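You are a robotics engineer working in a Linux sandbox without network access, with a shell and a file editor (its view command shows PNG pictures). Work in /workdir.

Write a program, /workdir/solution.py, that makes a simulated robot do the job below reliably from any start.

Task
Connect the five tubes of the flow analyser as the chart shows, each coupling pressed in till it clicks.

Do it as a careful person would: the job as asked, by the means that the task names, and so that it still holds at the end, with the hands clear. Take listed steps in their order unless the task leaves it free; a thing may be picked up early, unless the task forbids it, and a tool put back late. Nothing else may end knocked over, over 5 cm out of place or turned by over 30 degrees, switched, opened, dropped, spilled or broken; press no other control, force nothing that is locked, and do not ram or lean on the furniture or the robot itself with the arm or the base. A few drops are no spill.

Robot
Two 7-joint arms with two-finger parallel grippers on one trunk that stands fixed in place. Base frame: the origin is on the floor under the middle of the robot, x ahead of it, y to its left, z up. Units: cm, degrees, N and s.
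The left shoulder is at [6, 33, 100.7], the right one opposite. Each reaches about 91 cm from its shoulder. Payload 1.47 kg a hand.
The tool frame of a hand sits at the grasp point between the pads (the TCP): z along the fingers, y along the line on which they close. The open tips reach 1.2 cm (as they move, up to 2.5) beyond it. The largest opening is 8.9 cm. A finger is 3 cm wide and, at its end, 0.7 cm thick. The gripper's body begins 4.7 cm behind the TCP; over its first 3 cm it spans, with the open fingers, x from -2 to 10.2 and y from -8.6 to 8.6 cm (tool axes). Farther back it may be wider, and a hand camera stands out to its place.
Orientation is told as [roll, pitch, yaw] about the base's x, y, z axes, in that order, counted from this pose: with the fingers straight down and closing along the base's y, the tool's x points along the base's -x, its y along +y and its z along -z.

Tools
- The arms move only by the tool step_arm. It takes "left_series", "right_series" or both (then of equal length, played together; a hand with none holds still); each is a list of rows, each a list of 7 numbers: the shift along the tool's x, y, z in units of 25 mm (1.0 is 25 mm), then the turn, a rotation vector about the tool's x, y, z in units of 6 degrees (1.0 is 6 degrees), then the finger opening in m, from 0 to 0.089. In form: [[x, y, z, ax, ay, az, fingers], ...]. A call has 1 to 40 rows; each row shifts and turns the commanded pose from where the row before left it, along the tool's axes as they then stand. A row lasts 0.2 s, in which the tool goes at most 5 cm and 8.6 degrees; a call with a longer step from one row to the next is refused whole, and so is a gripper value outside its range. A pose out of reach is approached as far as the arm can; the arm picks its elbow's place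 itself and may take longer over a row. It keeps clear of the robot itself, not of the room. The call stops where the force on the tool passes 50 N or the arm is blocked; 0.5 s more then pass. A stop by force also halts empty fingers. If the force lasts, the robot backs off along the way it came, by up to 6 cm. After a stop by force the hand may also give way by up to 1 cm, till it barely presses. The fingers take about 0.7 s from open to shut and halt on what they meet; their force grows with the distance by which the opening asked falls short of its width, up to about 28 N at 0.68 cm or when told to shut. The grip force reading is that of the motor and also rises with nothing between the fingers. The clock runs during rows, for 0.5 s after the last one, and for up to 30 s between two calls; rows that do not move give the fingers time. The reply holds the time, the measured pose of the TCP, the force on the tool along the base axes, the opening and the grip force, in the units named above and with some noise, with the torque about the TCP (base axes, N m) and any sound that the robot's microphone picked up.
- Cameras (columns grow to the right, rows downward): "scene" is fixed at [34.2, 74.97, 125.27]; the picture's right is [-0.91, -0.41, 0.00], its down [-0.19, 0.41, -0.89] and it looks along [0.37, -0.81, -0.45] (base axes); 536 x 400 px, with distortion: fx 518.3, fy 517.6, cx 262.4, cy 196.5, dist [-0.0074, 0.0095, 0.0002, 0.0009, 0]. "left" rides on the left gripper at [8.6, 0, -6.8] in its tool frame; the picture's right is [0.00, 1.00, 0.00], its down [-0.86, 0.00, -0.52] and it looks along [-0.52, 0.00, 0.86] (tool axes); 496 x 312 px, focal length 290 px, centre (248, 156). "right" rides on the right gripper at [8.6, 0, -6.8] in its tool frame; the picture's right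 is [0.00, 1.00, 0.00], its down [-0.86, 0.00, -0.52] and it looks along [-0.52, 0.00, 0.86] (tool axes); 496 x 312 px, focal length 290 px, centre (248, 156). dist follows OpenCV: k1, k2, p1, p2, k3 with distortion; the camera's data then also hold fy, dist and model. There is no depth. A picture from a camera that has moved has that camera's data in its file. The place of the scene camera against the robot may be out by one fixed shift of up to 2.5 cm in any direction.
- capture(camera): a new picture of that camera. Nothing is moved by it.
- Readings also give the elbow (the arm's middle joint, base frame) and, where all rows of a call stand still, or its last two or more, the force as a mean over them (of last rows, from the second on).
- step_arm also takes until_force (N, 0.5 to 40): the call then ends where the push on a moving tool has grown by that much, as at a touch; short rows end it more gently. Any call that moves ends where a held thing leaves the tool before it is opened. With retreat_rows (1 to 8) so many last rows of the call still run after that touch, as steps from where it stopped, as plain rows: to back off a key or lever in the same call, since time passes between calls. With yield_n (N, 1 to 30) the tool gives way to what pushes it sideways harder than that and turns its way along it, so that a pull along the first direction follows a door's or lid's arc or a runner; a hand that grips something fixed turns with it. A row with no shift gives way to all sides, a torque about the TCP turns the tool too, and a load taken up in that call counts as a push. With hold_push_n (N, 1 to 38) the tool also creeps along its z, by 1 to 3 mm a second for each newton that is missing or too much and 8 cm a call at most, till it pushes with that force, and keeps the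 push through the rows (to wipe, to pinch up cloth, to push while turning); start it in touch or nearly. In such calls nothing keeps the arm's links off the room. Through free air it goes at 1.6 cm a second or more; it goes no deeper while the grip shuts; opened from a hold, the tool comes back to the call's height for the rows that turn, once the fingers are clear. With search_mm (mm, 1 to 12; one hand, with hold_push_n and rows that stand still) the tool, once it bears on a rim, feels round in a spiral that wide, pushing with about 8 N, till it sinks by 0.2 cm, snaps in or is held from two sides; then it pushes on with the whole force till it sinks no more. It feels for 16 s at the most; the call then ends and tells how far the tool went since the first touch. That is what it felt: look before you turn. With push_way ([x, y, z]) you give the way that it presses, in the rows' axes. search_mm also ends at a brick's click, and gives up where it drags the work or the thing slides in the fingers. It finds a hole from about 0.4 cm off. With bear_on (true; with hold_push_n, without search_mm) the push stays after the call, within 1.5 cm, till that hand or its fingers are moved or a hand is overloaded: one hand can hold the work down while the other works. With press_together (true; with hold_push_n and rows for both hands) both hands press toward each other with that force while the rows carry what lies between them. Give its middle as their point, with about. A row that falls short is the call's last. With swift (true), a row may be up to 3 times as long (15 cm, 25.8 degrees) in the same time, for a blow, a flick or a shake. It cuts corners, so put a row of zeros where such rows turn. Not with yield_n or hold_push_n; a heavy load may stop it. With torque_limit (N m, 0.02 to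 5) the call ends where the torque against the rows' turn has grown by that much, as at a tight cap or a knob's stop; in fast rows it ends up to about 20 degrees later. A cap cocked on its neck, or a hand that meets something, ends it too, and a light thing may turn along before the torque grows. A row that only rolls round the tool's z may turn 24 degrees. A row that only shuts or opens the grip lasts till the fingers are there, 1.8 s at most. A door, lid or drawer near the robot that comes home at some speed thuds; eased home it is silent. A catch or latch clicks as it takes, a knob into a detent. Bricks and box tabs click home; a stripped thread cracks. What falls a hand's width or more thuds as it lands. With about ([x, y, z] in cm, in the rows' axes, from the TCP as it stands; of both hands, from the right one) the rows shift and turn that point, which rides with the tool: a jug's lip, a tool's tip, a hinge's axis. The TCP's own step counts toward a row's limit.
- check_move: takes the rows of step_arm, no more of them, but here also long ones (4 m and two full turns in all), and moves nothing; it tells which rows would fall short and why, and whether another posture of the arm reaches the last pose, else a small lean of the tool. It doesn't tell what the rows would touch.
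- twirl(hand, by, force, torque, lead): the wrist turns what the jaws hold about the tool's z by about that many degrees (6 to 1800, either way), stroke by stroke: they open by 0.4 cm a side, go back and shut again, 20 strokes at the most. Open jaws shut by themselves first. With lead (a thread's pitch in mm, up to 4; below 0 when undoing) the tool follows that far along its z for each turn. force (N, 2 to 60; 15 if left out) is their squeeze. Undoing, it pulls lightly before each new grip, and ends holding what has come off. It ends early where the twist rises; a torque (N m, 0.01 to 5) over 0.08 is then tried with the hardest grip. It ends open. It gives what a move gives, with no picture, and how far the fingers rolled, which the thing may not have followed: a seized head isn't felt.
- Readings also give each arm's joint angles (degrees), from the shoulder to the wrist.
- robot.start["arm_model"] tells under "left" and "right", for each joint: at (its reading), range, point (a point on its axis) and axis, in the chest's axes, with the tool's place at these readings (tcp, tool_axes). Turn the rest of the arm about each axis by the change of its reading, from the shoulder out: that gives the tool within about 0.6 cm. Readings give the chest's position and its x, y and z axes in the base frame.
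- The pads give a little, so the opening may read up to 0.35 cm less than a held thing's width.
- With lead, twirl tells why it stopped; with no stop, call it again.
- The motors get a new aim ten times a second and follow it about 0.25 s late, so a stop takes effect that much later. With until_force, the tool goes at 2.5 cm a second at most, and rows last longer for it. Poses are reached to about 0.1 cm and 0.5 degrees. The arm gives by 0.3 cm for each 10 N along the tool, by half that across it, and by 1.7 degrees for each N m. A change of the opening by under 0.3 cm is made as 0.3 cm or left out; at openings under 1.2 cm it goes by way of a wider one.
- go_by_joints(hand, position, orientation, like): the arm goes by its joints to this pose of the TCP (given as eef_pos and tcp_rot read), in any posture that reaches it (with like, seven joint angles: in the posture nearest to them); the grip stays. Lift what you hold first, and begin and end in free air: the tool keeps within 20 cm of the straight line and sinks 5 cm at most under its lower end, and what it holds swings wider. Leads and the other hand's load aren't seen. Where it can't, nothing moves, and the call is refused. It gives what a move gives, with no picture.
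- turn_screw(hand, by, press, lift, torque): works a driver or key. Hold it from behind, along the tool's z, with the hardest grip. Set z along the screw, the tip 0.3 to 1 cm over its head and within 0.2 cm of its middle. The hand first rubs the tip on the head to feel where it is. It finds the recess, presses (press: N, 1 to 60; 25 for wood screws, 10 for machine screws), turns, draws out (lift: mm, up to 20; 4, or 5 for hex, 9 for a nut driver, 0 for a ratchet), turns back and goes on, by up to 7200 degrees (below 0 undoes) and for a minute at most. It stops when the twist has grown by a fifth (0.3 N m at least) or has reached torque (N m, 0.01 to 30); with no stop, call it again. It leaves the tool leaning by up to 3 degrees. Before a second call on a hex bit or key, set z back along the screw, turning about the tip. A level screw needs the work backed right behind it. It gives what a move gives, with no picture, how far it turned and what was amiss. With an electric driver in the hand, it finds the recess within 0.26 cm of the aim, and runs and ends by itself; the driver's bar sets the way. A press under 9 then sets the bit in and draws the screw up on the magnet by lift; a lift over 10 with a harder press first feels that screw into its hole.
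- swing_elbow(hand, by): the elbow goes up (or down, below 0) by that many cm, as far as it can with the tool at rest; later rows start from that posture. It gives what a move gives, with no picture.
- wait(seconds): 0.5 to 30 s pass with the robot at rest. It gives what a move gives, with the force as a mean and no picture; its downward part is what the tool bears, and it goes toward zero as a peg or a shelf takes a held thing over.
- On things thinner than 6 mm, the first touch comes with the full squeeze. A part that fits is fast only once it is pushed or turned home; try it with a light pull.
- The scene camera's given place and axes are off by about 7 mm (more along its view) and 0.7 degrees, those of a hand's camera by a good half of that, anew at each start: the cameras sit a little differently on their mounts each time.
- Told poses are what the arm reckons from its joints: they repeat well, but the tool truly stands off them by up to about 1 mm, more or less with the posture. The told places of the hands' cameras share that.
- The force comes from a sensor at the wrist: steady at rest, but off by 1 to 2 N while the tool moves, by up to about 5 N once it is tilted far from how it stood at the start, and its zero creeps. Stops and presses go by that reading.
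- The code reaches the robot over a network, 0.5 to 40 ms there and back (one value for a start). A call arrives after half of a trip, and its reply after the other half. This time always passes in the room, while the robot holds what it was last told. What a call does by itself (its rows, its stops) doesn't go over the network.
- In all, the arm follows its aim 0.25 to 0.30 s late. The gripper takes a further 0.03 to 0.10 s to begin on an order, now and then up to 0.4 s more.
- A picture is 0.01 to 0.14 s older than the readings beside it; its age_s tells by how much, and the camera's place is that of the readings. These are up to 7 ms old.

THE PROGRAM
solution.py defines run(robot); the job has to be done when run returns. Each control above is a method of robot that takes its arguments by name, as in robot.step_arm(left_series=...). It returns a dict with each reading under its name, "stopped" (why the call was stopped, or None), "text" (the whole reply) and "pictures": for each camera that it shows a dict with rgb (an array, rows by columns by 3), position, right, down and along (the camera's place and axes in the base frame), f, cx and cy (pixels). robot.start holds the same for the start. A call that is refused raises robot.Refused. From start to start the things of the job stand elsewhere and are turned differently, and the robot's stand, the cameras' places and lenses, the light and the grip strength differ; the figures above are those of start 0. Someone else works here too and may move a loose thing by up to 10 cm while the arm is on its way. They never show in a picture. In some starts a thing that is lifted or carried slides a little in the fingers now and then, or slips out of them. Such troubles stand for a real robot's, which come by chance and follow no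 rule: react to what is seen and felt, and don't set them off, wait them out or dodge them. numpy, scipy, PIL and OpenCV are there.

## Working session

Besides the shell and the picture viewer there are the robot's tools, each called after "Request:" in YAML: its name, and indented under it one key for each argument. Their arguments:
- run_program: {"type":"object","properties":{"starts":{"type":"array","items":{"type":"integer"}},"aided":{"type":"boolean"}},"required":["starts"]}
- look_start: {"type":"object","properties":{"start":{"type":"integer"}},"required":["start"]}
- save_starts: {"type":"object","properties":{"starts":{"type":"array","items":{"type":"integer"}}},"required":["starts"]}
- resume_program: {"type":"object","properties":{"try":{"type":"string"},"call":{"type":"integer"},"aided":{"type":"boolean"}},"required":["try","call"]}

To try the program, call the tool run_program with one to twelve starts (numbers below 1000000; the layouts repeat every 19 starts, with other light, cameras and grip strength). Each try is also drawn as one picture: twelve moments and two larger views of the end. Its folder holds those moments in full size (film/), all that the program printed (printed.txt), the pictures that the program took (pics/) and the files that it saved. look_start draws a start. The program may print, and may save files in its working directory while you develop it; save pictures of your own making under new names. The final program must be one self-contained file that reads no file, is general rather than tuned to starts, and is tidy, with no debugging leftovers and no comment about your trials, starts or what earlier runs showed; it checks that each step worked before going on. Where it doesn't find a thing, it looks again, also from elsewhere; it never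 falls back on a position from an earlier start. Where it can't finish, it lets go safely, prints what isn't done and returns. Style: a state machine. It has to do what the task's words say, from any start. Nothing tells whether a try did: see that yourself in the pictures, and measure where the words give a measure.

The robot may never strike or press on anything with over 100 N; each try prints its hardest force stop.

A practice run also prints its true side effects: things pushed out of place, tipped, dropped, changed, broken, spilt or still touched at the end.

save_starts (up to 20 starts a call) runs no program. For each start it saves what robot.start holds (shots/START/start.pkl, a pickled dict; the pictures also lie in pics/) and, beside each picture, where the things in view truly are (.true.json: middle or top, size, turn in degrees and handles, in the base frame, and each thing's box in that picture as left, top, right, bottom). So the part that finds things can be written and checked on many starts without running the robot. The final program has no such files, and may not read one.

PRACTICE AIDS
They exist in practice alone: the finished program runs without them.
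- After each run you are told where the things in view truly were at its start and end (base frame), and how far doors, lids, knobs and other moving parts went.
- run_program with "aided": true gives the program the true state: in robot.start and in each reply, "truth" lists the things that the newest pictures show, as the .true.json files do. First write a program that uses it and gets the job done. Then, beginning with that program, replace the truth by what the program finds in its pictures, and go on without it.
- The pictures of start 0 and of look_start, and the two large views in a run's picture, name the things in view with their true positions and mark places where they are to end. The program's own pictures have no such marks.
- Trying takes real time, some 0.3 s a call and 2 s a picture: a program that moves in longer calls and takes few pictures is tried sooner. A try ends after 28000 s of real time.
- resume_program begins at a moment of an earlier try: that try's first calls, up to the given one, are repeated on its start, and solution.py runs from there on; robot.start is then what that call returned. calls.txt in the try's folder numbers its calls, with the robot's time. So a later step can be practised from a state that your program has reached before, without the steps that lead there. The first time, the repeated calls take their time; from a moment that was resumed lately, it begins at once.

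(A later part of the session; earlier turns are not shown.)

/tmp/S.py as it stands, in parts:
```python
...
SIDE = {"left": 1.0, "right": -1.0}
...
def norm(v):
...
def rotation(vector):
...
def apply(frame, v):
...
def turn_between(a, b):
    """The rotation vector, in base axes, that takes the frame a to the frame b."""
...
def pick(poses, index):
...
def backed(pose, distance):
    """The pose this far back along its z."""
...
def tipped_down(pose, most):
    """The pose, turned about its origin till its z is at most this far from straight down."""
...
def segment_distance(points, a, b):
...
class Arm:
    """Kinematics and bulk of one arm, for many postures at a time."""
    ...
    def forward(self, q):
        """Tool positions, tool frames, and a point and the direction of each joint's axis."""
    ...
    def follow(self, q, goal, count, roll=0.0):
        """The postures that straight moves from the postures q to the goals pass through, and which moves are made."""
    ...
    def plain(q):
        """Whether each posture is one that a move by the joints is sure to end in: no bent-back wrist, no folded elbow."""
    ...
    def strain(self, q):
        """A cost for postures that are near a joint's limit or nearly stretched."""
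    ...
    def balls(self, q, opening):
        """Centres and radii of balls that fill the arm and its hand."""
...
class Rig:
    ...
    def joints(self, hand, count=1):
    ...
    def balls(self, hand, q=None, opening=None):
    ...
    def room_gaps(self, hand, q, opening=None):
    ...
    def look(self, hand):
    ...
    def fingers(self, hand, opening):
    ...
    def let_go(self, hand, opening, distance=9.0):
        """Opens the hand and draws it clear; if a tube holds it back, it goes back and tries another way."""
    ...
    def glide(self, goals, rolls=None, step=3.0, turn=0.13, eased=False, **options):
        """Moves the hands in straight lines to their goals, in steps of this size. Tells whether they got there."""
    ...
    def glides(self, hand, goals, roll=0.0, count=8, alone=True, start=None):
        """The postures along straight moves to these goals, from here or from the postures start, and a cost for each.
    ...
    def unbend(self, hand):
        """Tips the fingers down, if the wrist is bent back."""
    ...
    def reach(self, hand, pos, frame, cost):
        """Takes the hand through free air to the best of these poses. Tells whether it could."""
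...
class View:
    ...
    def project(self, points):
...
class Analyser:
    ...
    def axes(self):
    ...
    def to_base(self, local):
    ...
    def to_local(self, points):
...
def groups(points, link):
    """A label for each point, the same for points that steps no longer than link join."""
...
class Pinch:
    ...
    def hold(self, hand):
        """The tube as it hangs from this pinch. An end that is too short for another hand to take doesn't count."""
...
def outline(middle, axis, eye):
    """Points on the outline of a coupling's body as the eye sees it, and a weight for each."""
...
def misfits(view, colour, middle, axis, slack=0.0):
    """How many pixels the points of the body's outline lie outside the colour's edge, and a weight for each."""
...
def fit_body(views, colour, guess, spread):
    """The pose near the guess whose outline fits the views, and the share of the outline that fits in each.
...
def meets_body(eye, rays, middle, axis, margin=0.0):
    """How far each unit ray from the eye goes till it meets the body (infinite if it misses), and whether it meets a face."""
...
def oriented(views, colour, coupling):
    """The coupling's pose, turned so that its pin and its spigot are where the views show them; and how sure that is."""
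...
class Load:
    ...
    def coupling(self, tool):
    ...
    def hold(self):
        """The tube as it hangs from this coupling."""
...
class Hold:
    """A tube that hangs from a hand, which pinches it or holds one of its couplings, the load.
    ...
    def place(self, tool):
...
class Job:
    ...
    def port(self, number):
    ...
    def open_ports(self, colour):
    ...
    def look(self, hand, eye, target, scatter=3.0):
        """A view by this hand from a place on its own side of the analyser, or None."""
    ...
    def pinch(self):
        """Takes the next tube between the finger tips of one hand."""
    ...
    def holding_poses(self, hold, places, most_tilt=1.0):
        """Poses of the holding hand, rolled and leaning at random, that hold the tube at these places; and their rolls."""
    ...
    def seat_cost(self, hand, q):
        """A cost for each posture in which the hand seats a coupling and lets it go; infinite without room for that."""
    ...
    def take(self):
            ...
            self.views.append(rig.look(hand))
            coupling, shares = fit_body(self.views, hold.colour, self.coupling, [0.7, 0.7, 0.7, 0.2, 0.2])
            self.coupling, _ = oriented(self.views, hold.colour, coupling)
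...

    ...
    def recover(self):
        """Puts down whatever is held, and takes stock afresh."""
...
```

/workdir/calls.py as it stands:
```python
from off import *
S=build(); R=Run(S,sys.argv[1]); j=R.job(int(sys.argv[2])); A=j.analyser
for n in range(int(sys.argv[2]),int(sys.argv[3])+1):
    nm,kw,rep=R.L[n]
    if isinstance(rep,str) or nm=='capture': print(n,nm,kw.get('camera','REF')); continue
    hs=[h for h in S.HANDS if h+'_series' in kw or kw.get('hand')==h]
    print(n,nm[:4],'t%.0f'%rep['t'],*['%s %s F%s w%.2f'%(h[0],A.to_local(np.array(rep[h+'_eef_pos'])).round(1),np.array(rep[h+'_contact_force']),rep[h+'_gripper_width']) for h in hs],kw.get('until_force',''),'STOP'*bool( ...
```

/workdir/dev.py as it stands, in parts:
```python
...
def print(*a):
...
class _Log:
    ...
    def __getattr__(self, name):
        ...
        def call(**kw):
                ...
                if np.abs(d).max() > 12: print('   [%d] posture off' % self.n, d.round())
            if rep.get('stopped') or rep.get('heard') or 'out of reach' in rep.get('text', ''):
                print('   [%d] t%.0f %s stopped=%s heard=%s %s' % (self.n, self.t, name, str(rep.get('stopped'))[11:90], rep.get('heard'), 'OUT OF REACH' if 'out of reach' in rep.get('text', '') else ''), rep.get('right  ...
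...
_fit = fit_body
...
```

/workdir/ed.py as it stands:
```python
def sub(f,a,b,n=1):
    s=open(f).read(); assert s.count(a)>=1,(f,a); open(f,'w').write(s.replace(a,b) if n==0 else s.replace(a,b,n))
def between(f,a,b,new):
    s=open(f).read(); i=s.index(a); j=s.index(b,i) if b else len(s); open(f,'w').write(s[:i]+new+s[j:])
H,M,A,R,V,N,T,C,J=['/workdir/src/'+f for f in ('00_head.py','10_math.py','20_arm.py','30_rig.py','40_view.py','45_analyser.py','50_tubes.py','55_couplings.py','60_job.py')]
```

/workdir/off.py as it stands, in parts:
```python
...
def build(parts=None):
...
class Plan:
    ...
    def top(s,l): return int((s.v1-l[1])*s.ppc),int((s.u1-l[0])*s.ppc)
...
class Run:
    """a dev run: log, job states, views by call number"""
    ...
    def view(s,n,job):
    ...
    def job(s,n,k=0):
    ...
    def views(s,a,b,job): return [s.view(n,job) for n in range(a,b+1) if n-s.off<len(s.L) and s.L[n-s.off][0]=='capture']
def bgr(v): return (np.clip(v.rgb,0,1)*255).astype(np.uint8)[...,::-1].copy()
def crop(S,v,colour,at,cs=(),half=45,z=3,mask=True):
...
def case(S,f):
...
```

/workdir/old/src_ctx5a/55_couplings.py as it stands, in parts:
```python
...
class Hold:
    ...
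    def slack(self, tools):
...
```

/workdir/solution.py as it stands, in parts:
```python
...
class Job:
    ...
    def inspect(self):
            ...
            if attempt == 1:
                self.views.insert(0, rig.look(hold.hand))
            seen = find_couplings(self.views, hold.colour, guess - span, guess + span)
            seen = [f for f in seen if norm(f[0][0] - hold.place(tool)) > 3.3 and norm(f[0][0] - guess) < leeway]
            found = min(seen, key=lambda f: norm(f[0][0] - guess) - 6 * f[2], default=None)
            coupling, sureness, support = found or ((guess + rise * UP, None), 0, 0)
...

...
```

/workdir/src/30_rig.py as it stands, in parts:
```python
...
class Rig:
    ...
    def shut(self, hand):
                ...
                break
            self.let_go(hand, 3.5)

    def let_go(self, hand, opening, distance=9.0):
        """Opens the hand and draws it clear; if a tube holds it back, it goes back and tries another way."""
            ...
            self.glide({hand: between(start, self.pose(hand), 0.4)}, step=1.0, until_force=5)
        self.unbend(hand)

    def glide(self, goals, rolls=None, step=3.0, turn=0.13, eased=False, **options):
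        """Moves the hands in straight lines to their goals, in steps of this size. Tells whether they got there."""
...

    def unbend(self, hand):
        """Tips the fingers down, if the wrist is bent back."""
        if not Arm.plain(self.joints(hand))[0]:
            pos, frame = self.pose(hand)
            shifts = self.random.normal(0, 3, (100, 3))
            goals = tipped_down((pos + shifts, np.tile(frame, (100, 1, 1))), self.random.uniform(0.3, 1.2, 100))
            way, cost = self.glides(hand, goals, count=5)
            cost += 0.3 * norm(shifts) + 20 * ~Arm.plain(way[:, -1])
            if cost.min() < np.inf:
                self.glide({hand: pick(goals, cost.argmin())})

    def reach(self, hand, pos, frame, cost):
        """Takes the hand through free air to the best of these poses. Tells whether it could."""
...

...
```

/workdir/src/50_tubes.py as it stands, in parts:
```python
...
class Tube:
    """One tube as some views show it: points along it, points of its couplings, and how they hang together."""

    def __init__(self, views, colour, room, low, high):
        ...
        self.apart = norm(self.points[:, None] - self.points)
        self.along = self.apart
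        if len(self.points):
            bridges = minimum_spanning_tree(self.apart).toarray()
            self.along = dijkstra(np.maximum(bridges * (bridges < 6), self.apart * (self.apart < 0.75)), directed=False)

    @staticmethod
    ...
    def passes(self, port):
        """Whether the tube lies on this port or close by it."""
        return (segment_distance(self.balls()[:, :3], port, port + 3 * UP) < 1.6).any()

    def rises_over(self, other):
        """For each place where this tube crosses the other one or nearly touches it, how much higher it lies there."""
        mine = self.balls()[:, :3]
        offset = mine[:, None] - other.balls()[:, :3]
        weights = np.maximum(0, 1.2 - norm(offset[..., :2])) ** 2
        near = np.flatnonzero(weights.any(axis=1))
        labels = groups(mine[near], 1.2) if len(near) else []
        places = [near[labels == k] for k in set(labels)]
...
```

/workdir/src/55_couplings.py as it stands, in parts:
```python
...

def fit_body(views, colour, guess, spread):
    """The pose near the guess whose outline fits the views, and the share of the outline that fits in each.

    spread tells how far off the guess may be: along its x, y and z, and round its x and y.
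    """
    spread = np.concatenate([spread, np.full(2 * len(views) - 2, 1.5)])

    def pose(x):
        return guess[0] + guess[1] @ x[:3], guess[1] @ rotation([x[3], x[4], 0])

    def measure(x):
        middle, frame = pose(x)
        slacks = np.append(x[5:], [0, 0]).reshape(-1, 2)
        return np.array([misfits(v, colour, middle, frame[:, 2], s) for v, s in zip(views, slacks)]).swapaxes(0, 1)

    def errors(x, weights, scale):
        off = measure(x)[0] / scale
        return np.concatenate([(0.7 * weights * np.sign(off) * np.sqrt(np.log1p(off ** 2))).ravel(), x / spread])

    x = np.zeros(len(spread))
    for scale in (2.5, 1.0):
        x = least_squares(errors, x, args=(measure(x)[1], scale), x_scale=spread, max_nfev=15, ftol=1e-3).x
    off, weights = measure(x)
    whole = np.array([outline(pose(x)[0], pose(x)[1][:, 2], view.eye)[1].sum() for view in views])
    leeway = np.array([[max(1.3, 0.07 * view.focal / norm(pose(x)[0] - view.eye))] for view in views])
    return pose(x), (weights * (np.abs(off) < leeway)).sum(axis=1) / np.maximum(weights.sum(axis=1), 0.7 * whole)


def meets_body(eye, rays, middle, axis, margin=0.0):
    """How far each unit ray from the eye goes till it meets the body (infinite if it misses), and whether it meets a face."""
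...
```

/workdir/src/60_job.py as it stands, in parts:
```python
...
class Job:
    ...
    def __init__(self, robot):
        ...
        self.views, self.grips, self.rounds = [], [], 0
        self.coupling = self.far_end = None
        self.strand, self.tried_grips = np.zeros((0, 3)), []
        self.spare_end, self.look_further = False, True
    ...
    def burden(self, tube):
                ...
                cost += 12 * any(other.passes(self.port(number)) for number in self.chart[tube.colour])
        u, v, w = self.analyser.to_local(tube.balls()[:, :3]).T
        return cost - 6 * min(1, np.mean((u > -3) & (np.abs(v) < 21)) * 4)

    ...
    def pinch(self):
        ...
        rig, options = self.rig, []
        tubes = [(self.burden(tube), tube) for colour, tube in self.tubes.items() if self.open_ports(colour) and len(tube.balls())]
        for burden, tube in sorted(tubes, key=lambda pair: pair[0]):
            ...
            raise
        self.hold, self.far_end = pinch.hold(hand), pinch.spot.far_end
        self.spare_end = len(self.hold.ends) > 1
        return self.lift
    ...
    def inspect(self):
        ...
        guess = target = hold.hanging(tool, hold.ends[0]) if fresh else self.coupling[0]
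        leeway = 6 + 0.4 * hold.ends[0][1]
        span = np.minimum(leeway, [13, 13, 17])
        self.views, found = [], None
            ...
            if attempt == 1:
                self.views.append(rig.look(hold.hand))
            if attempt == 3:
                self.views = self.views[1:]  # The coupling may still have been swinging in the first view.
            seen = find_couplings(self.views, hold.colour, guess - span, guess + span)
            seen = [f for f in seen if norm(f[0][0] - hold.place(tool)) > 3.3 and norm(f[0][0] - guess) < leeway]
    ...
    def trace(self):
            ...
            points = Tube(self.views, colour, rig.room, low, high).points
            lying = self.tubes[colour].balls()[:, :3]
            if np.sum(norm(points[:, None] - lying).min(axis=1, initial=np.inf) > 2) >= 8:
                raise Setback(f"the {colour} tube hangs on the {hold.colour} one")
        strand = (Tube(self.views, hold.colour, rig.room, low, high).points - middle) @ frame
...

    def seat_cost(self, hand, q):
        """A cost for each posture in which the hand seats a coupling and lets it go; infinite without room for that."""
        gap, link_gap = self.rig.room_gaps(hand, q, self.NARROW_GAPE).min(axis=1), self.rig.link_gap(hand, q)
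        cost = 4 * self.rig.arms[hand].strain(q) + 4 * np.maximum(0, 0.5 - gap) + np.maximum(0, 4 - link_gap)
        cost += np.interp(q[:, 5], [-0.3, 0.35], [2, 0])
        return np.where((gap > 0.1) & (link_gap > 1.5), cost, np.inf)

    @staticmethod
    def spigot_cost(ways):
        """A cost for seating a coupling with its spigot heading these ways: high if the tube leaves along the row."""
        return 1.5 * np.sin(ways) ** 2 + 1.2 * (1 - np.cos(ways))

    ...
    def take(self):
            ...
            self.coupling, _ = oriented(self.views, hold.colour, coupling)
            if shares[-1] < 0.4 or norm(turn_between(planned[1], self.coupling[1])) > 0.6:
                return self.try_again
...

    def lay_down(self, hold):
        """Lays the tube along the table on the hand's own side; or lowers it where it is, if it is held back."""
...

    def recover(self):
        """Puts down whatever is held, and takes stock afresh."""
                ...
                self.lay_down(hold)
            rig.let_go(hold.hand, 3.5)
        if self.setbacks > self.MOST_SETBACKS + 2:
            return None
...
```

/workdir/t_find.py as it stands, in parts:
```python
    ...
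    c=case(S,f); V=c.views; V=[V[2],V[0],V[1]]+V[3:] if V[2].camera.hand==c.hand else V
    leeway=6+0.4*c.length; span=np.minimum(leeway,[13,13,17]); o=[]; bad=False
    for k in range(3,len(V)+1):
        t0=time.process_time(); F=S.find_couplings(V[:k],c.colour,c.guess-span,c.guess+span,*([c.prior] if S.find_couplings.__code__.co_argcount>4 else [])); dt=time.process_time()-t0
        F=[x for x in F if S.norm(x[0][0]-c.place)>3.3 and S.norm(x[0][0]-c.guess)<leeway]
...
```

View /workdir/v/a.png

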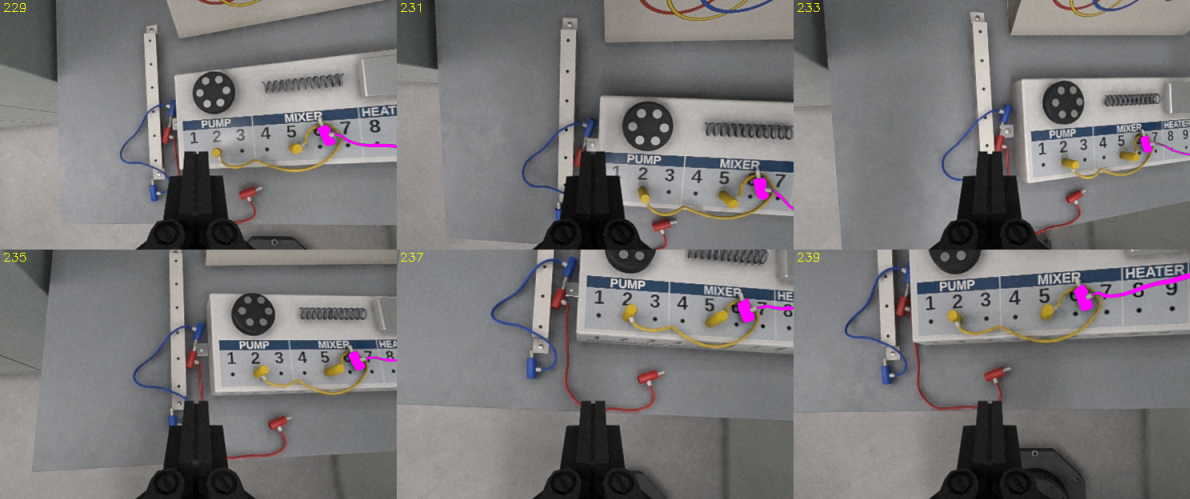

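```bash
cd /workdir && python3 calls.py 020_start63 126 134; grep -n "closed w" runs/020*/debug.txt | cut -c1-100; python3 - <<'E'
from off import *
S=build(); ims=[]
R=Run(S,'020_start63'); j=R.job(133)
for v in R.views(123,133,j): ims.append(bgr(v))
c=case(S,'v/cases/020_57_376.pkl'); print(c.guess,c.place,c.length,[t['centre'] for t in c.true])
ims+=[bgr(v) for v in c.views[:3]]
c=case(S,'v/cases/019_39_352.pkl'); print(c.guess,c.place,c.length,[t['centre'] for t in c.true])
ims+=[bgr(v) for v in c.views[:4]]
sheet(ims,4,'v/a.png',0.75)
E
```

```text
126 step t220 l [ 8.3 39.5  3. ] F[0.  0.2 0.2] w1.69   
127 capture left
128 step t222 l [ 9.1 42.2 -1.4] F[ 0.2 -0.2 -0.2] w1.69 4  
129 step t224 l [ 9.3 42.4 -1.9] F[-0.4  0.2 -0.1] w1.69 2.5 STOP 
130 step t225 l [ 9.1 42.4 -1.9] F[-0.2  0.1  0. ] w1.69   
131 step t226 l [ 9.1 42.4 -1.9] F[-0.2  0.  -0.3] w0.14   
132 step t227 l [ 9.1 42.4 -1.9] F[-0.3 -0.1 -0.3] w1.66   
133 step t232 l [ 7.  37.9  5.7] F[-0.3  0.2 -0.2] w1.66 4  
134 step t233 l [ 7.  37.9  5.7] F[-0.1 -0.1 -0.3] w0.00   
runs/020_start57/debug.txt:8:     closed w 0.29 off [-0.01  0.19  0.27]
runs/020_start57/debug.txt:50:     closed w 0.29 off [0.06 0.07 0.  ]
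runs/020_start57/debug.txt:98:     closed w 0.36 off [ 0.03  0.13 -0.13]
runs/020_start57/debug.txt:151:     closed w 0.32 off [-0.01  0.07 -0.17]
runs/020_start57/debug.txt:203:     closed w 0.36 off [-0.07  0.08 -0.09]
runs/020_start59/debug.txt:8:     closed w 0.32 off [ 0.02  0.05 -0.01]
runs/020_start59/debug.txt:54:     closed w 0.32 off [-0.06  0.13  0.28]
runs/020_start59/debug.txt:121:     closed w 0.28 off [-0.03  0.    0.04]
runs/020_start59/debug.txt:174:     closed w 0.32 off [-0.   -0.04 -0.02]
runs/020_start59/debug.txt:243:     closed w 0.28 off [ 0.02 -0.1  -0.46]
runs/020_start63/debug.txt:8:     closed w 0.32 off [-0.   -0.21 -0.1 ]
runs/020_start63/debug.txt:34:     closed w 0.14 off [ 0.04  0.53 -0.35]
runs/020_start63/debug.txt:42:     closed w 0.32 off [ 0.02  0.44 -0.22]
runs/020_start63/debug.txt:140:     closed w 0.29 off [ 0.03  0.02 -0.01]
runs/020_start63/debug.txt:192:     closed w 0.29 off [0.   0.05 0.06]
runs/020_start63/debug.txt:206:     closed w 0.29 off [-0.01 -0.04  0.05]
runs/020_start63/debug.txt:218:     closed w 0.29 off [ 0.01 -0.05  0.1 ]
[ 68.21  -3.25 108.6 ] [ 67.81  -9.42 112.31] 6.673547936774663 [[68.1, -12.9, 104.5], [68.9, -5.3, 95.9]]
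[59.22 -2.08 86.76] [ 63.06  -2.   115.13] 31.35 [[63.2, -1.8, 114.4], [65.3, -2.6, 105.6]]
```

View /workdir/v/a.png

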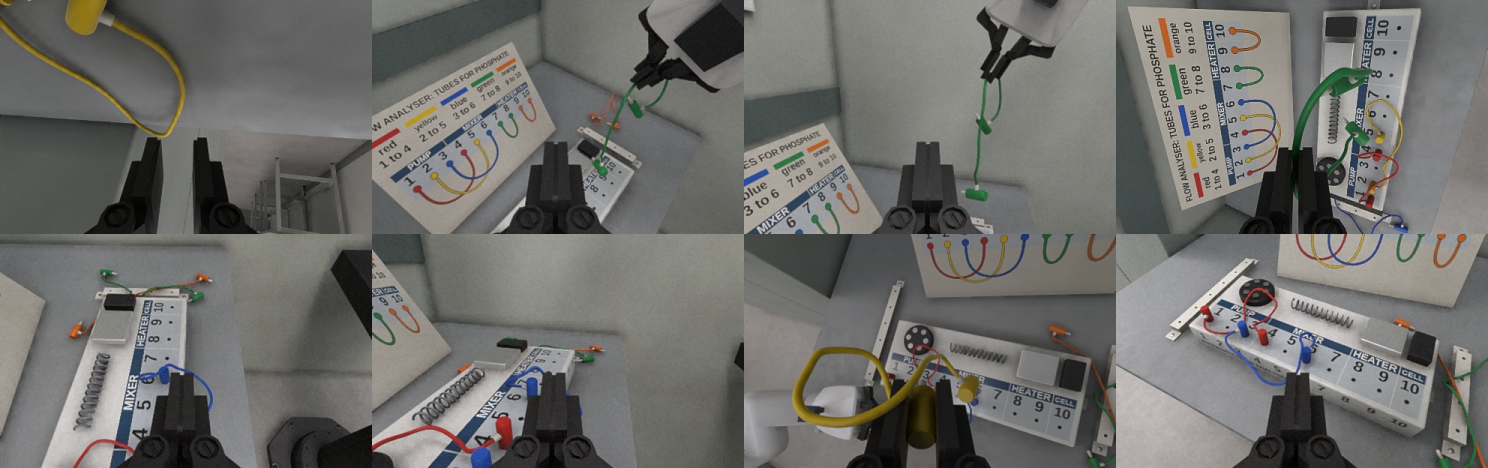

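```bash
cd /workdir && python3 - <<'E'
from ed import *
# --- fit with slack in every view
between(C,"def fit_body(","def meets_body(",'''def fit_body(views, colour, guess, spread):
    """The pose near the guess whose outline fits the views, as the last one places it; and the share that fits in each.

    spread tells how far off the guess may be: along its x, y and z, and round its x and y. Each view may be a little off.
    """
    spread = np.concatenate([spread, np.full(2 * len(views), 1.5)])

    def pose(x):
        return guess[0] + guess[1] @ x[:3], guess[1] @ rotation([x[3], x[4], 0])

    def measure(x):
        middle, frame = pose(x)
        return np.array([misfits(v, colour, middle, frame[:, 2], s) for v, s in zip(views, x[5:].reshape(-1, 2))]).swapaxes(0, 1)

    def errors(x, weights, scale):
        off = measure(x)[0] / scale
        return np.concatenate([(0.7 * weights * np.sign(off) * np.sqrt(np.log1p(off ** 2))).ravel(), x / spread])

    x = np.zeros(len(spread))
    for scale in (2.5, 1.0):
        x = least_squares(errors, x, args=(measure(x)[1], scale), x_scale=spread, max_nfev=15, ftol=1e-3).x
    (middle, frame), (off, weights), last = pose(x), measure(x), views[-1]
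    whole = np.array([outline(middle, frame[:, 2], view.eye)[1].sum() for view in views])
    leeway = np.array([[max(1.3, 0.07 * view.focal / norm(middle - view.eye))] for view in views])
    shares = (weights * (np.abs(off) < leeway)).sum(axis=1) / np.maximum(weights.sum(axis=1), 0.7 * whole)
    return (middle + last.axes[:, :2] @ x[-2:] * last.project(middle)[1] / last.focal, frame), shares


''')
sub(J,'''                self.views.append(rig.look(hold.hand))
            if attempt == 3:
                self.views = self.views[1:]  # The coupling may still have been swinging in the first view.
''','''                self.views.insert(0, rig.look(hold.hand))
            if attempt == 3:
                del self.views[1:2]  # The coupling may still have been swinging in the first view.
''')
sub(J,'''        leeway = 6 + 0.4 * hold.ends[0][1]
        span = np.minimum(leeway, [13, 13, 17])''','''        leeway = 8 + 0.45 * hold.ends[0][1]
        span = np.minimum(leeway, [13, 13, 22])''')
sub(J,"if shares[-1] < 0.4 or","if shares[-1] < 0.45 or")
# --- room to leave
between(J,"    def seat_cost(","    @staticmethod\n    def spigot_cost",'''    def seat_cost(self, hand, q):
        """A cost for each posture in which the hand seats a coupling and leaves it; infinite without room for that."""
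        rig, arm = self.rig, self.rig.arms[hand]
        back, made = arm.follow(q, backed(arm.forward(q)[:2], 6), 2)
        gap, back_gap = (rig.room_gaps(hand, posture, self.NARROW_GAPE).min(axis=1) for posture in (q, back[:, -1]))
        link_gap = np.minimum(rig.link_gap(hand, q), rig.link_gap(hand, back[:, -1]))
        cost = 4 * arm.strain(q) + 4 * np.maximum(0, 0.5 - gap) + np.maximum(0, 4 - link_gap)
        cost += np.interp(q[:, 5], [-0.3, 0.35], [2, 0])
        return np.where(made & (gap > 0.1) & (back_gap > 1) & (link_gap > 1.8), cost, np.inf)

''')
# --- crossings
sub(T,'''        self.along = self.apart
        if len(self.points):
            bridges = minimum_spanning_tree(self.apart).toarray()
            self.along = dijkstra(np.maximum(bridges * (bridges < 6), self.apart * (self.apart < 0.75)), directed=False)
''','''        self.along, self.course = self.apart, self.balls()[:, :3]
        if len(self.points):
            bridges = minimum_spanning_tree(self.apart).toarray()
            bridges[bridges > 6] = 0
            self.along = dijkstra(np.maximum(bridges, self.apart * (self.apart < 0.75)), directed=False)
            hidden = [np.linspace(*self.points[ends], int(bridges[tuple(ends)] / 0.3)) for ends in np.argwhere(bridges > 0.8)]
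            self.course = np.vstack([self.course, *hidden])
''')
sub(T,'''    """One tube as some views show it: points along it, points of its couplings, and how they hang together."""''',
'''    """One tube as some views show it: points along it, points of its couplings, and its course with gaps bridged."""''')
sub(T,"segment_distance(self.balls()[:, :3], port","segment_distance(self.course, port")
sub(T,'''        mine = self.balls()[:, :3]
        offset = mine[:, None] - other.balls()[:, :3]
''','''        offset = self.course[:, None] - other.course
''')
sub(T,"groups(mine[near], 1.2)","groups(self.course[near], 1.2)")
sub(J,"u, v, w = self.analyser.to_local(tube.balls()[:, :3]).T\n        return cost - 6 * min(1, np.mean((u > -3) & (np.abs(v) < 21)) * 4)",
 "u, v, _ = self.analyser.to_local(tube.course).T\n        return cost - 6 * min(1, np.mean((u > -3) & (np.abs(v) < 21)) * 4) - 8 * (tube.colour == self.rider)")
sub(J,"if self.open_ports(colour) and len(tube.balls())]","if self.open_ports(colour) and len(tube.course)]")
sub(J,"        self.coupling = self.far_end = None\n","        self.coupling = self.far_end = self.rider = None\n")
sub(J,"        self.hold, self.far_end = pinch.hold(hand), pinch.spot.far_end\n","        self.hold, self.far_end, self.rider = pinch.hold(hand), pinch.spot.far_end, None\n")
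sub(J,'''            lying = self.tubes[colour].balls()[:, :3]
            if np.sum(norm(points[:, None] - lying).min(axis=1, initial=np.inf) > 2) >= 8:
''','''            if np.sum(norm(points[:, None] - self.tubes[colour].course).min(axis=1, initial=np.inf) > 2) >= 8:
                self.rider = colour
''')
# --- laying down
between(J,"    def lay_down(","    def recover(",'''    def convey(self, hold, place):
        """Moves the holding hand near this place by the analyser, feeling its way. Tells whether it got there."""
        rig, hand, count = self.rig, hold.hand, 600
        shifts = self.random.normal(0, 1, (count, 3)) * self.random.uniform(0, 9, (count, 1))
        poses, rolls = self.holding_poses(hold, self.analyser.to_base(place + shifts))
        cost = rig.glides(hand, poses, rolls)[1] + 0.6 * norm(shifts) + 0.7 * np.abs(rolls)
        cost += 2 * (len(hold.ends) > 1) * apply(poses[1], min(hold.ends, key=lambda end: end[1])[0])[:, 0]
        best = cost.argmin()
        return cost[best] < np.inf and rig.glide({hand: pick(poses, best)}, {hand: rolls[best]}, until_force=self.GUARD)

    def lay_down(self, hold):
        """Lays the tube on the hand's own side of the table, from front to back; or lowers it where it is held back.

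        Its short end trails, so that another tube that hangs on it comes to lie on top.
        """
        lane, height = 36 * SIDE[hold.hand], self.analyser.to_local(hold.place(self.rig.pose(hold.hand)))[2]
        length = Hold.SAG * hold.longest
        places = (1, lane, max(height, length) + 4), (1, lane, length - 4), (19, lane, -2.5)
        if len(self.open_ports(hold.colour)) < 2 or not all(self.convey(hold, place) for place in places):
            u, v, _ = self.analyser.to_local(hold.place(self.rig.pose(hold.hand)))
            self.convey(hold, (max(u, 3), v, -2.5))

''')
sub(J,"            rig.let_go(hold.hand, 3.5)\n        if self.setbacks","            rig.empty(hold.hand)\n        if self.setbacks")
sub(R,'''        self.unbend(hand)

''','''        if not Arm.plain(self.joints(hand))[0]:
            self.tip_down(hand, 1.2)

    def empty(self, hand):
        """Lets go, and then opens wide with the fingers down, so that nothing stays hanging on them."""
        self.let_go(hand, 3.5)
        self.fingers(hand, 7)
        self.tip_down(hand, 0.3)

''')
between(R,"    def unbend(","    def reach(",'''    def tip_down(self, hand, most):
        """Tips the fingers to within this angle of straight down, and so that the wrist isn't bent back."""
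        pos, frame = self.pose(hand)
        shifts = self.random.normal(0, 3, (100, 3))
        goals = tipped_down((pos + shifts, np.tile(frame, (100, 1, 1))), self.random.uniform(0.3, most, 100))
        way, cost = self.glides(hand, goals, count=5)
        cost += 0.3 * norm(shifts) + 20 * ~Arm.plain(way[:, -1])
        if cost.min() < np.inf:
            self.glide({hand: pick(goals, cost.argmin())})

''')
sub(R,"            self.let_go(hand, 3.5)\n\n    def let_go","            self.empty(hand)\n\n    def let_go")
E
sed -i 's/leeway=6+0.4\*c.length; span=np.minimum(leeway,\[13,13,17\])/leeway=8+0.45*c.length; span=np.minimum(leeway,[13,13,22])/; s/S.find_couplings(V\[:k\],/S.find_couplings(V[:k] if k<5 else V[:1]+V[2:k],/' t_find.py
export OMP_NUM_THREADS=1; (python3 t_find.py 0 > /tmp/f0.txt 2>&1 &  python3 t_find.py 1 > /tmp/f1.txt 2>&1; wait); cat /tmp/f0.txt /tmp/f1.txt
```

```text
019_0_048 y  BAD(e0.8 a14)1.9/0.2 2.9/3.8
019_39_086 r prior - 2.0/4.5 BAD(e1.1 a31)2.1/0.8
019_39_352 y  - - - - -
020_63_527 g  - - - -
3 n 49 good 43 bad 3 support good [1.81 2.35 2.63] bad [1.5  1.7  1.87] time 0.6
4 n 28 good 26 bad 0 support good [2.22 2.64 3.38] bad [] time 0.8
5 n 9 good 6 bad 1 support good [1.94 2.36 3.11] bad [2.09] time 0.8
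019_39_159 b  BAD(e1.2 a30)2.1/0.3 2.9/0.5
019_42_171 y prior - - -
020_59_523 y  BAD(e0.7 a2)1.8/0.5 2.4/0.9 2.4/0.9
020_59_558 y  - BAD(e0.4 a24)2.0/2.6 2.8/4.0
020_63_079 b  - 2.3/2.2 BAD(e1.4 a4)2.1/0.7
020_63_256 y  - BAD(e0.6 a8)1.9/2.6 2.2/3.0 2.6/3.9
3 n 49 good 42 bad 2 support good [1.85 2.11 2.49] bad [1.75 2.08] time 0.7
4 n 33 good 29 bad 2 support good [2.48 2.87 3.08] bad [1.95 2.  ] time 1.0
5 n 9 good 7 bad 1 support good [2.27 2.5  2.65] bad [2.15] time 1.0
```

```bash
cd /workdir && cat > t_take.py <<'E'
from off import *
S=build()
for name in sys.argv[1:]:
    R=Run(S,name)
    for i,(n,st,_) in enumerate(R.states[:-1]):
        if st!='take': continue
        j=R.job(n,[x[1] for x in R.states if x[0]>=n].index('take')); c=j.coupling; V=list(j.views)
        ns=[k for k in range(n+1,R.states[i+1][0]+1) if R.L[k][0]=='capture'][:2]; o=[]
        for k in ns:
            v=R.view(k,j); V.append(v)
            c1,sh=S.fit_body(V,j.hold.colour,c,[.7,.7,.7,.2,.2]); c,su=S.oriented(V,j.hold.colour,c1)
            seen,s1=S.fit_body([v],j.hold.colour,c,[.3,.3,.3,.02,.02])
            o.append('%s sure %.1f turn %.0f px %s'%(sh,su,np.degrees(S.norm(S.turn_between(j.coupling[1],c[1]))),(v.project(seen[0])[0]-v.project(c[0])[0]).round()))
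        print(name[-2:],n,' | '.join(o))
E
export OMP_NUM_THREADS=1; (python3 t_take.py 020_start59 > /tmp/f0.txt 2>&1 &  python3 t_take.py 020_start57 020_start63 > /tmp/f1.txt 2>&1; wait); cat /tmp/f0.txt /tmp/f1.txt
```

```text
59 70 [0.22 0.95 0.9  0.88] sure 2.1 turn 5 px [-0.  0.] | [0.22 0.95 0.9  0.88 0.85] sure 3.3 turn 5 px [ 0. -0.]
59 92 [0.95 0.69 1.   0.93 0.62] sure 7.0 turn 0 px [ 0. -3.] | [0.95 0.69 0.88 0.93 0.95 0.65] sure 7.4 turn 0 px [-0. -3.]
59 184 [0.95 0.72 0.85 0.47] sure 3.5 turn 2 px [-2. -5.] | [0.9  0.85 0.85 0.88 0.85] sure 4.7 turn 5 px [-0. -1.]
59 201 [0.9  0.9  0.88 0.82 0.9 ] sure 6.4 turn 1 px [0. 1.] | [0.9  0.9  0.88 0.8  0.9  0.93] sure 7.4 turn 1 px [0. 0.]
59 230 [1.   0.85 0.88 0.9  0.97] sure 3.5 turn 1 px [0. 0.] | [0.95 0.78 0.9  0.88 0.9  0.88] sure 4.4 turn 2 px [-0.  0.]
59 303 [0.7  0.78 0.97 0.8 ] sure 3.5 turn 1 px [0. 0.] | [0.77 0.8  0.97 0.9  1.  ] sure 4.4 turn 5 px [0. 0.]
59 334 [0.95 0.9  0.85 0.95] sure 3.6 turn 5 px [ 0. -0.] | [0.95 0.9  0.9  0.95 0.95] sure 4.5 turn 1 px [ 0. -0.]
59 418 [0.68 0.88 1.   0.88] sure 4.5 turn 5 px [ 0. -1.] | [0.36 0.9  0.88 0.82 0.57] sure 5.2 turn 6 px [ 0. -1.]
59 447 [0.85 0.7  0.93 0.15] sure 4.9 turn 6 px [ 4. -6.]
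59 464 [0.95 0.93 0.86 0.93 0.88] sure 7.4 turn 1 px [ 0. -0.] | [0.93 0.88 0.86 0.93 0.88 0.85] sure 8.0 turn 1 px [ 0. -0.]
59 543 [0.36 0.8  0.78 0.78 0.57] sure 1.8 turn 0 px [ 1. -1.] | [0.29 0.65 0.84 0.8  0.7  0.65] sure 1.4 turn 1 px [ 0. -1.]
57 63 [0.   0.9  0.95 0.93 1.  ] sure 3.5 turn 20 px [0. 0.] | [0.   0.9  0.95 0.93 1.   1.  ] sure 5.0 turn 20 px [0. 0.]
57 87 [0.92 0.97 0.97 0.9  0.88] sure 3.7 turn 5 px [0. 0.] | [0.93 0.97 0.97 0.9  0.93 1.  ] sure 4.6 turn 10 px [0. 0.]
57 153 [0.48 0.95 0.93 0.93 1.  ] sure 3.2 turn 2 px [-0.  0.] | [0.44 0.9  0.93 0.88 0.97 0.9 ] sure 5.1 turn 3 px [0. 0.]
57 184 [0.85 0.38 0.82 0.88] sure 1.6 turn 10 px [-0. -0.] | [0.88 0.38 0.85 0.9  0.8 ] sure 2.0 turn 10 px [ 0. -1.]
57 285 [0.78 0.75 0.95 1.  ] sure 2.8 turn 5 px [0. 0.] | [0.82 0.75 0.93 1.   0.88] sure 3.5 turn 5 px [ 0. -0.]
57 317 [0.45 0.97 1.   1.  ] sure 2.6 turn 1 px [-0. -0.] | [0.35 0.97 1.   1.   0.9 ] sure 3.3 turn 0 px [ 0. -0.]
57 402 [0.93 0.93 0.82 1.   0.88] sure 3.9 turn 5 px [0. 1.] | [0.93 0.93 0.85 0.9  0.9  0.88] sure 5.7 turn 5 px [ 0. -1.]
57 434 [0.82 0.82 0.75 0.65] sure 5.6 turn 12 px [-0.  1.] | [0.75 0.82 0.72 0.75 0.7 ] sure 7.1 turn 16 px [-0. -1.]
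57 505 [0.85 0.9  0.93 0.9  0.94] sure 3.3 turn 5 px [0. 1.] | [0.62 0.93 0.9  0.9  1.   0.85] sure 4.4 turn 5 px [0. 0.]
57 548 [0.68 0.85 0.97 0.68] sure 4.3 turn 15 px [ 0. -2.] | [0.68 0.5  0.93 0.65 0.78] sure 4.1 turn 11 px [ 0. -1.]
63 66 [0.69 0.95 0.9  0.8  0.97] sure 8.0 turn 0 px [ 0. -1.] | [0.69 0.95 0.95 0.75 0.97 0.88] sure 8.9 turn 1 px [ 0. -1.]
63 207 [0.71 1.   1.   0.28] sure 2.8 turn 1 px [ 2. -3.]
63 242 [0.93 0.88 0.93 0.78] sure 4.3 turn 0 px [ 0. -2.] | [0.93 0.85 0.9  0.93 0.4 ] sure 4.6 turn 1 px [ 3. -1.]
63 291 [0.97 1.   1.   0.42] sure 3.6 turn 5 px [ 0. -6.]
63 308 [0.95 1.   0.97 1.   1.  ] sure 5.6 turn 0 px [ 0. -0.] | [0.95 1.   0.97 1.   1.   0.9 ] sure 6.1 turn 0 px [ 0. -1.]
63 384 [0.   1.   0.97 0.93 1.  ] sure 3.4 turn 0 px [ 0. -1.] | [0.   1.   0.97 0.93 1.   1.  ] sure 4.7 turn 1 px [ 0. -0.]
63 405 [1.  0.9 1.  1.  1. ] sure 6.5 turn 0 px [ 0. -0.] | [1.   0.9  1.   0.95 1.   1.  ] sure 8.0 turn 1 px [ 0. -0.]
```

```bash
cd /workdir && python3 - <<'E'
from ed import *
sub(C,"def fit_body(views, colour, guess, spread):","def fit_body(views, colour, guess, spread, slack=1.5):")
sub(C,"round its x and y. Each view may be a little off.\n","round its x and y.\n    Each view may be off by a pixel or two, the last one by slack.\n")
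sub(C,"np.full(2 * len(views), 1.5)])","np.full(2 * len(views) - 2, 1.5), [slack, slack]])")
sub(J,"[0.7, 0.7, 0.7, 0.2, 0.2])","[0.7, 0.7, 0.7, 0.2, 0.2], slack=6.0)")
sub('t_take.py',"[.7,.7,.7,.2,.2])","[.7,.7,.7,.2,.2],6.)")
sub('dev.py',"def fit_body(views, colour, guess, spread):\n    c, s = _fit(views, colour, guess, spread)","def fit_body(views, colour, guess, spread, slack=1.5):\n    c, s = _fit(views, colour, guess, spread, slack)")
sub('dev.py',"            if rep.get('stopped') or","            if 'leant' in rep.get('text', ''): _bi.print('LEANT', self.n); print('   [%d] LEANT' % self.n)\n            if rep.get('stopped') or")
E
export OMP_NUM_THREADS=1; (python3 t_take.py 020_start59 > /tmp/f0.txt 2>&1 &  python3 t_take.py 020_start57 020_start63 > /tmp/f1.txt 2>&1; wait); cat /tmp/f0.txt /tmp/f1.txt | sed -E 's/\[[^]]* ([0-9.]+) *\] sure/\1 sure/g'; python3 - <<'E'
from off import *
S=build(); R=Run(S,'020_start57'); j=R.job(184,[x[1] for x in R.states if x[0]>=184].index('take')); V=j.views+R.views(185,194,j)
sheet([crop(S,v,'green',j.coupling[0],[j.coupling],half=40,z=3,mask=False) for v in V],6,'v/a.png',1,[str(v.n) for v in V])
E
```

```text
59 70 0.88 sure 2.1 turn 5 px [-0.  0.] | 0.85 sure 3.4 turn 10 px [0. 0.]
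59 92 0.97 sure 6.6 turn 1 px [ 0. -0.] | 0.85 sure 7.3 turn 1 px [ 0. -1.]
59 184 0.5 sure 3.4 turn 2 px [-3. -4.] | 0.85 sure 4.7 turn 5 px [-0. -1.]
59 201 0.93 sure 6.5 turn 1 px [0. 0.] | 0.93 sure 7.5 turn 1 px [0. 0.]
59 230 1. sure 3.4 turn 1 px [ 0. -0.] | 0.82 sure 5.0 turn 2 px [-0.  0.]
59 303 0.88 sure 3.7 turn 0 px [0. 0.] | 1. sure 4.5 turn 5 px [0. 0.]
59 334 0.95 sure 3.7 turn 5 px [ 0. -0.] | 0.95 sure 4.5 turn 1 px [ 0. -0.]
59 418 0.95 sure 4.3 turn 5 px [ 0. -1.] | 0.57 sure 5.4 turn 5 px [ 0. -0.]
59 447 0.1 sure 5.0 turn 5 px [ 4. -5.]
59 464 0.88 sure 7.6 turn 1 px [-0. -0.] | 0.9 sure 7.9 turn 1 px [-0. -1.]
59 543 0.72 sure 1.8 turn 0 px [ 0. -0.] | 0.72 sure 1.4 turn 1 px [ 0. -0.]
57 63 0.95 sure 3.3 turn 15 px [0. 1.] | 1. sure 4.4 turn 20 px [-0.  0.]
57 87 1. sure 3.6 turn 5 px [0. 0.] | 1. sure 4.8 turn 10 px [-0. -0.]
57 153 0.97 sure 3.3 turn 2 px [-0.  0.] | 0.88 sure 5.2 turn 3 px [0. 0.]
57 184 0.93 sure 1.7 turn 10 px [-0. -1.] | 0.78 sure 1.3 turn 10 px [ 0. -0.]
57 285 1. sure 2.8 turn 5 px [-0. -0.] | 0.88 sure 3.6 turn 5 px [0. 0.]
57 317 1. sure 2.6 turn 1 px [-0. -0.] | 0.9 sure 3.3 turn 0 px [ 0. -0.]
57 402 0.88 sure 4.0 turn 5 px [0. 0.] | 0.85 sure 5.6 turn 5 px [ 0. -1.]
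57 434 0.6 sure 5.6 turn 11 px [0. 1.] | 0.7 sure 7.3 turn 16 px [-0. -0.]
57 505 0.91 sure 3.1 turn 5 px [1. 0.] | 0.78 sure 4.3 turn 5 px [0. 0.]
57 548 0.85 sure 5.1 turn 15 px [ 0. -1.] | 1. sure 5.7 turn 15 px [-0. -0.]
63 66 0.97 sure 8.1 turn 0 px [-0.  0.] | 0.88 sure 8.3 turn 1 px [-0.  0.]
63 207 0.78 sure 3.2 turn 0 px [ 0. -0.]
63 242 0.88 sure 4.0 turn 0 px [ 0. -1.] | 0.4 sure 4.5 turn 1 px [ 2. -1.]
63 291 0.38 sure 4.0 turn 5 px [-0. -6.]
63 308 1. sure 5.5 turn 0 px [ 0. -0.] | 0.97 sure 6.0 turn 0 px [ 0. -0.]
63 384 1. sure 3.3 turn 0 px [ 0. -1.] | 1. sure 4.7 turn 1 px [ 0. -0.]
63 405 1. sure 6.4 turn 0 px [ 0. -0.] | 1. sure 7.9 turn 1 px [ 0. -0.]
```

View /workdir/v/a.png

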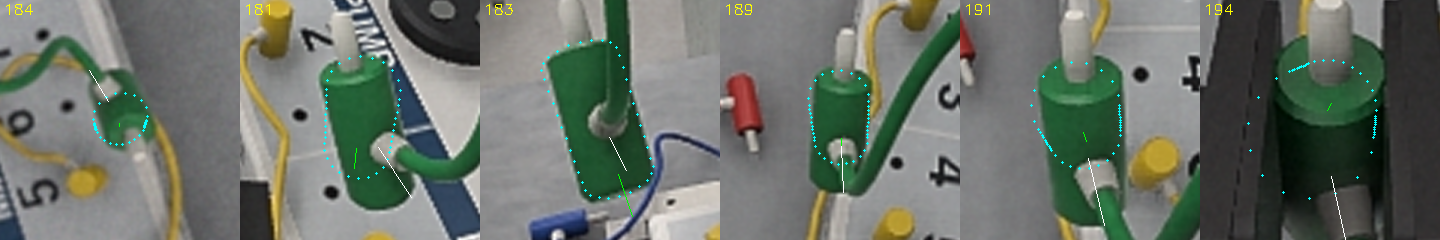

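```bash
cd /workdir && python3 - <<'E'
from ed import *
sub(C,'''    x = np.zeros(len(spread))
    for scale''','''    x, steps = np.zeros(len(spread)), np.array(list(itertools.product(np.linspace(-1.5, 1.5, 13), repeat=2)))
    off, weights = misfits(views[-1], colour, guess[0], guess[1][:, 2], slack * steps[:, None])
    x[-2:] = slack * steps[np.argmin(0.5 * (weights * np.log1p(off ** 2 / 4)).sum(axis=1) + norm(steps) ** 2)]
    for scale''')
E
export OMP_NUM_THREADS=1; (python3 t_take.py 020_start59 > /tmp/f0.txt 2>&1 &  python3 t_take.py 020_start57 020_start63 > /tmp/f1.txt 2>&1; wait); cat /tmp/f0.txt /tmp/f1.txt | sed -E 's/\[[^]]* ([0-9.]+) *\] sure/\1 sure/g' | grep -E " 0\.[0-6][0-9]* sure|447|291|184"; (python3 t_find.py 0 > /tmp/f0.txt 2>&1 &  python3 t_find.py 1 > /tmp/f1.txt 2>&1; wait); cat /tmp/f0.txt /tmp/f1.txt | grep "^[345] n"
```

```text
59 184 0.97 sure 3.4 turn 1 px [-0. -0.] | 1. sure 4.9 turn 5 px [-0. -0.]
59 418 1. sure 4.2 turn 6 px [-0.  0.] | 0.57 sure 5.2 turn 5 px [0. 0.]
59 447 1. sure 3.9 turn 5 px [-0.  0.]
57 184 0.88 sure 1.4 turn 10 px [-0.  0.] | 0.75 sure 1.1 turn 10 px [0. 0.]
57 434 0.68 sure 4.5 turn 11 px [-0. -0.] | 0.68 sure 7.1 turn 15 px [-0. -1.]
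63 242 1. sure 4.2 turn 0 px [-0.  0.] | 0.4 sure 4.6 turn 1 px [ 2. -1.]
63 291 0.75 sure 4.2 turn 5 px [-0.  0.]
3 n 49 good 43 bad 3 support good [1.81 2.38 2.63] bad [1.67 1.76 1.82] time 0.6
4 n 28 good 26 bad 0 support good [2.23 2.75 3.39] bad [] time 0.9
5 n 9 good 6 bad 1 support good [1.93 2.42 3.13] bad [2.05] time 0.9
3 n 49 good 42 bad 2 support good [1.85 2.16 2.46] bad [1.75 2.18] time 0.7
4 n 33 good 28 bad 3 support good [2.44 2.91 3.06] bad [2.   2.11 2.59] time 1.1
5 n 9 good 7 bad 1 support good [2.28 2.47 2.65] bad [2.12] time 1.1
```

```bash
cd /workdir && grep BAD /tmp/f0.txt /tmp/f1.txt; python3 lint.py | head; sed -n '/^def fit_body/,/^def meets_body/p' src/55_couplings.py
```

```text
/tmp/f0.txt:019_0_048 y  BAD(e0.8 a13)1.8/0.4 2.9/4.2
/tmp/f0.txt:019_39_086 r prior - 1.9/4.3 BAD(e0.2 a65)2.0/0.3
/tmp/f0.txt:020_63_170 y  BAD(e1.0 a1)1.8/0.7 2.8/1.7
/tmp/f1.txt:019_39_159 b  BAD(e1.2 a27)2.2/1.7 BAD(e0.5 a15)2.6/0.1
/tmp/f1.txt:020_59_523 y  BAD(e0.7 a2)1.8/0.4 2.3/1.0 2.4/0.9
/tmp/f1.txt:020_59_558 y  - BAD(e1.1 a65)2.1/0.0 2.8/3.6
/tmp/f1.txt:020_63_079 b  - 2.3/2.5 BAD(e1.4 a3)2.1/0.7
/tmp/f1.txt:020_63_256 y  - BAD(e0.6 a7)2.0/2.7 2.2/3.0 3.0/3.7
unused local step in glide
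unused local turn in glide
unused local fit in reach
unused local vivid in __init__
unused local margin in finger_mask
unused local side in finger_mask
unused local gate in calibrate
unused local middle in measure
unused local frame in measure
unused local colour in shows_coupling
def fit_body(views, colour, guess, spread, slack=1.5):
    """The pose near the guess whose outline fits the views, as the last one places it; and the share that fits in each.

    spread tells how far off the guess may be: along its x, y and z, and round its x and y.
    Each view may be off by a pixel or two, the last one by slack.
    """
    spread = np.concatenate([spread, np.full(2 * len(views) - 2, 1.5), [slack, slack]])

    def pose(x):
        return guess[0] + guess[1] @ x[:3], guess[1] @ rotation([x[3], x[4], 0])

    def measure(x):
        middle, frame = pose(x)
        return np.array([misfits(v, colour, middle, frame[:, 2], s) for v, s in zip(views, x[5:].reshape(-1, 2))]).swapaxes(0, 1)

    def errors(x, weights, scale):
        off = measure(x)[0] / scale
        return np.concatenate([(0.7 * weights * np.sign(off) * np.sqrt(np.log1p(off ** 2))).ravel(), x / spread])

    x, steps = np.zeros(len(spread)), np.array(list(itertools.product(np.linspace(-1.5, 1.5, 13), repeat=2)))
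    off, weights = misfits(views[-1], colour, guess[0], guess[1][:, 2], slack * steps[:, None])
    x[-2:] = slack * steps[np.argmin(0.5 * (weights * np.log1p(off ** 2 / 4)).sum(axis=1) + norm(steps) ** 2)]
    for scale in (2.5, 1.0):
        x = least_squares(errors, x, args=(measure(x)[1], scale), x_scale=spread, max_nfev=15, ftol=1e-3).x
    (middle, frame), (off, weights), last = pose(x), measure(x), views[-1]
    whole = np.array([outline(middle, frame[:, 2], view.eye)[1].sum() for view in views])
    leeway = np.array([[max(1.3, 0.07 * view.focal / norm(middle - view.eye))] for view in views])
    shares = (weights * (np.abs(off) < leeway)).sum(axis=1) / np.maximum(weights.sum(axis=1), 0.7 * whole)
    return (middle + last.axes[:, :2] @ x[-2:] * last.project(middle)[1] / last.focal, frame), shares


def meets_body(eye, rays, middle, axis, margin=0.0):
```

```bash
cd /workdir && python3 - <<'E'
from off import *
S=build(); R=Run(S,'020_start63'); j=R.job(441); p=j.port(0); ims=[]; lab=[]
for v in R.views(426,448,j):
    ims.append(crop(S,v,'red',p+[0,0,1],[],half=60 if v.n<440 else 30,z=2 if v.n<440 else 4,mask=False)); lab.append(str(v.n))
    print(v.n,[(np.array(t['centre']),t.get('tilt')) for t in v.truth if t['name']=='red coupling'])
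sheet(ims,6,'v/a.png',1,lab)
E
cat runs/020_start63/printed.txt | tail -30
```

```text
426 [(array([67.3,  8.4, 84.2]), 1), (array([67.6, -3.5, 79. ]), 1)]
432 [(array([67.6,  8.3, 79.2]), 3), (array([67.6, -3.5, 79. ]), 1)]
435 [(array([67.5,  8.4, 82.3]), 3), (array([67.6, -3.5, 79. ]), 0)]
444 [(array([67.5,  8.4, 79.2]), 2), (array([67.6, -3.5, 79. ]), 0)]
447 [(array([67.5,  8.4, 79.2]), 2), (array([67.6, -3.5, 79. ]), 0)]
t141 the red tube hangs on the blue one
t232 the left hand closed on nothing, or on more than the yellow tube
t906 the green tube hangs on the orange one
t1027 the orange tube hangs on the green one
seated 4 setbacks 4 t 1157
```

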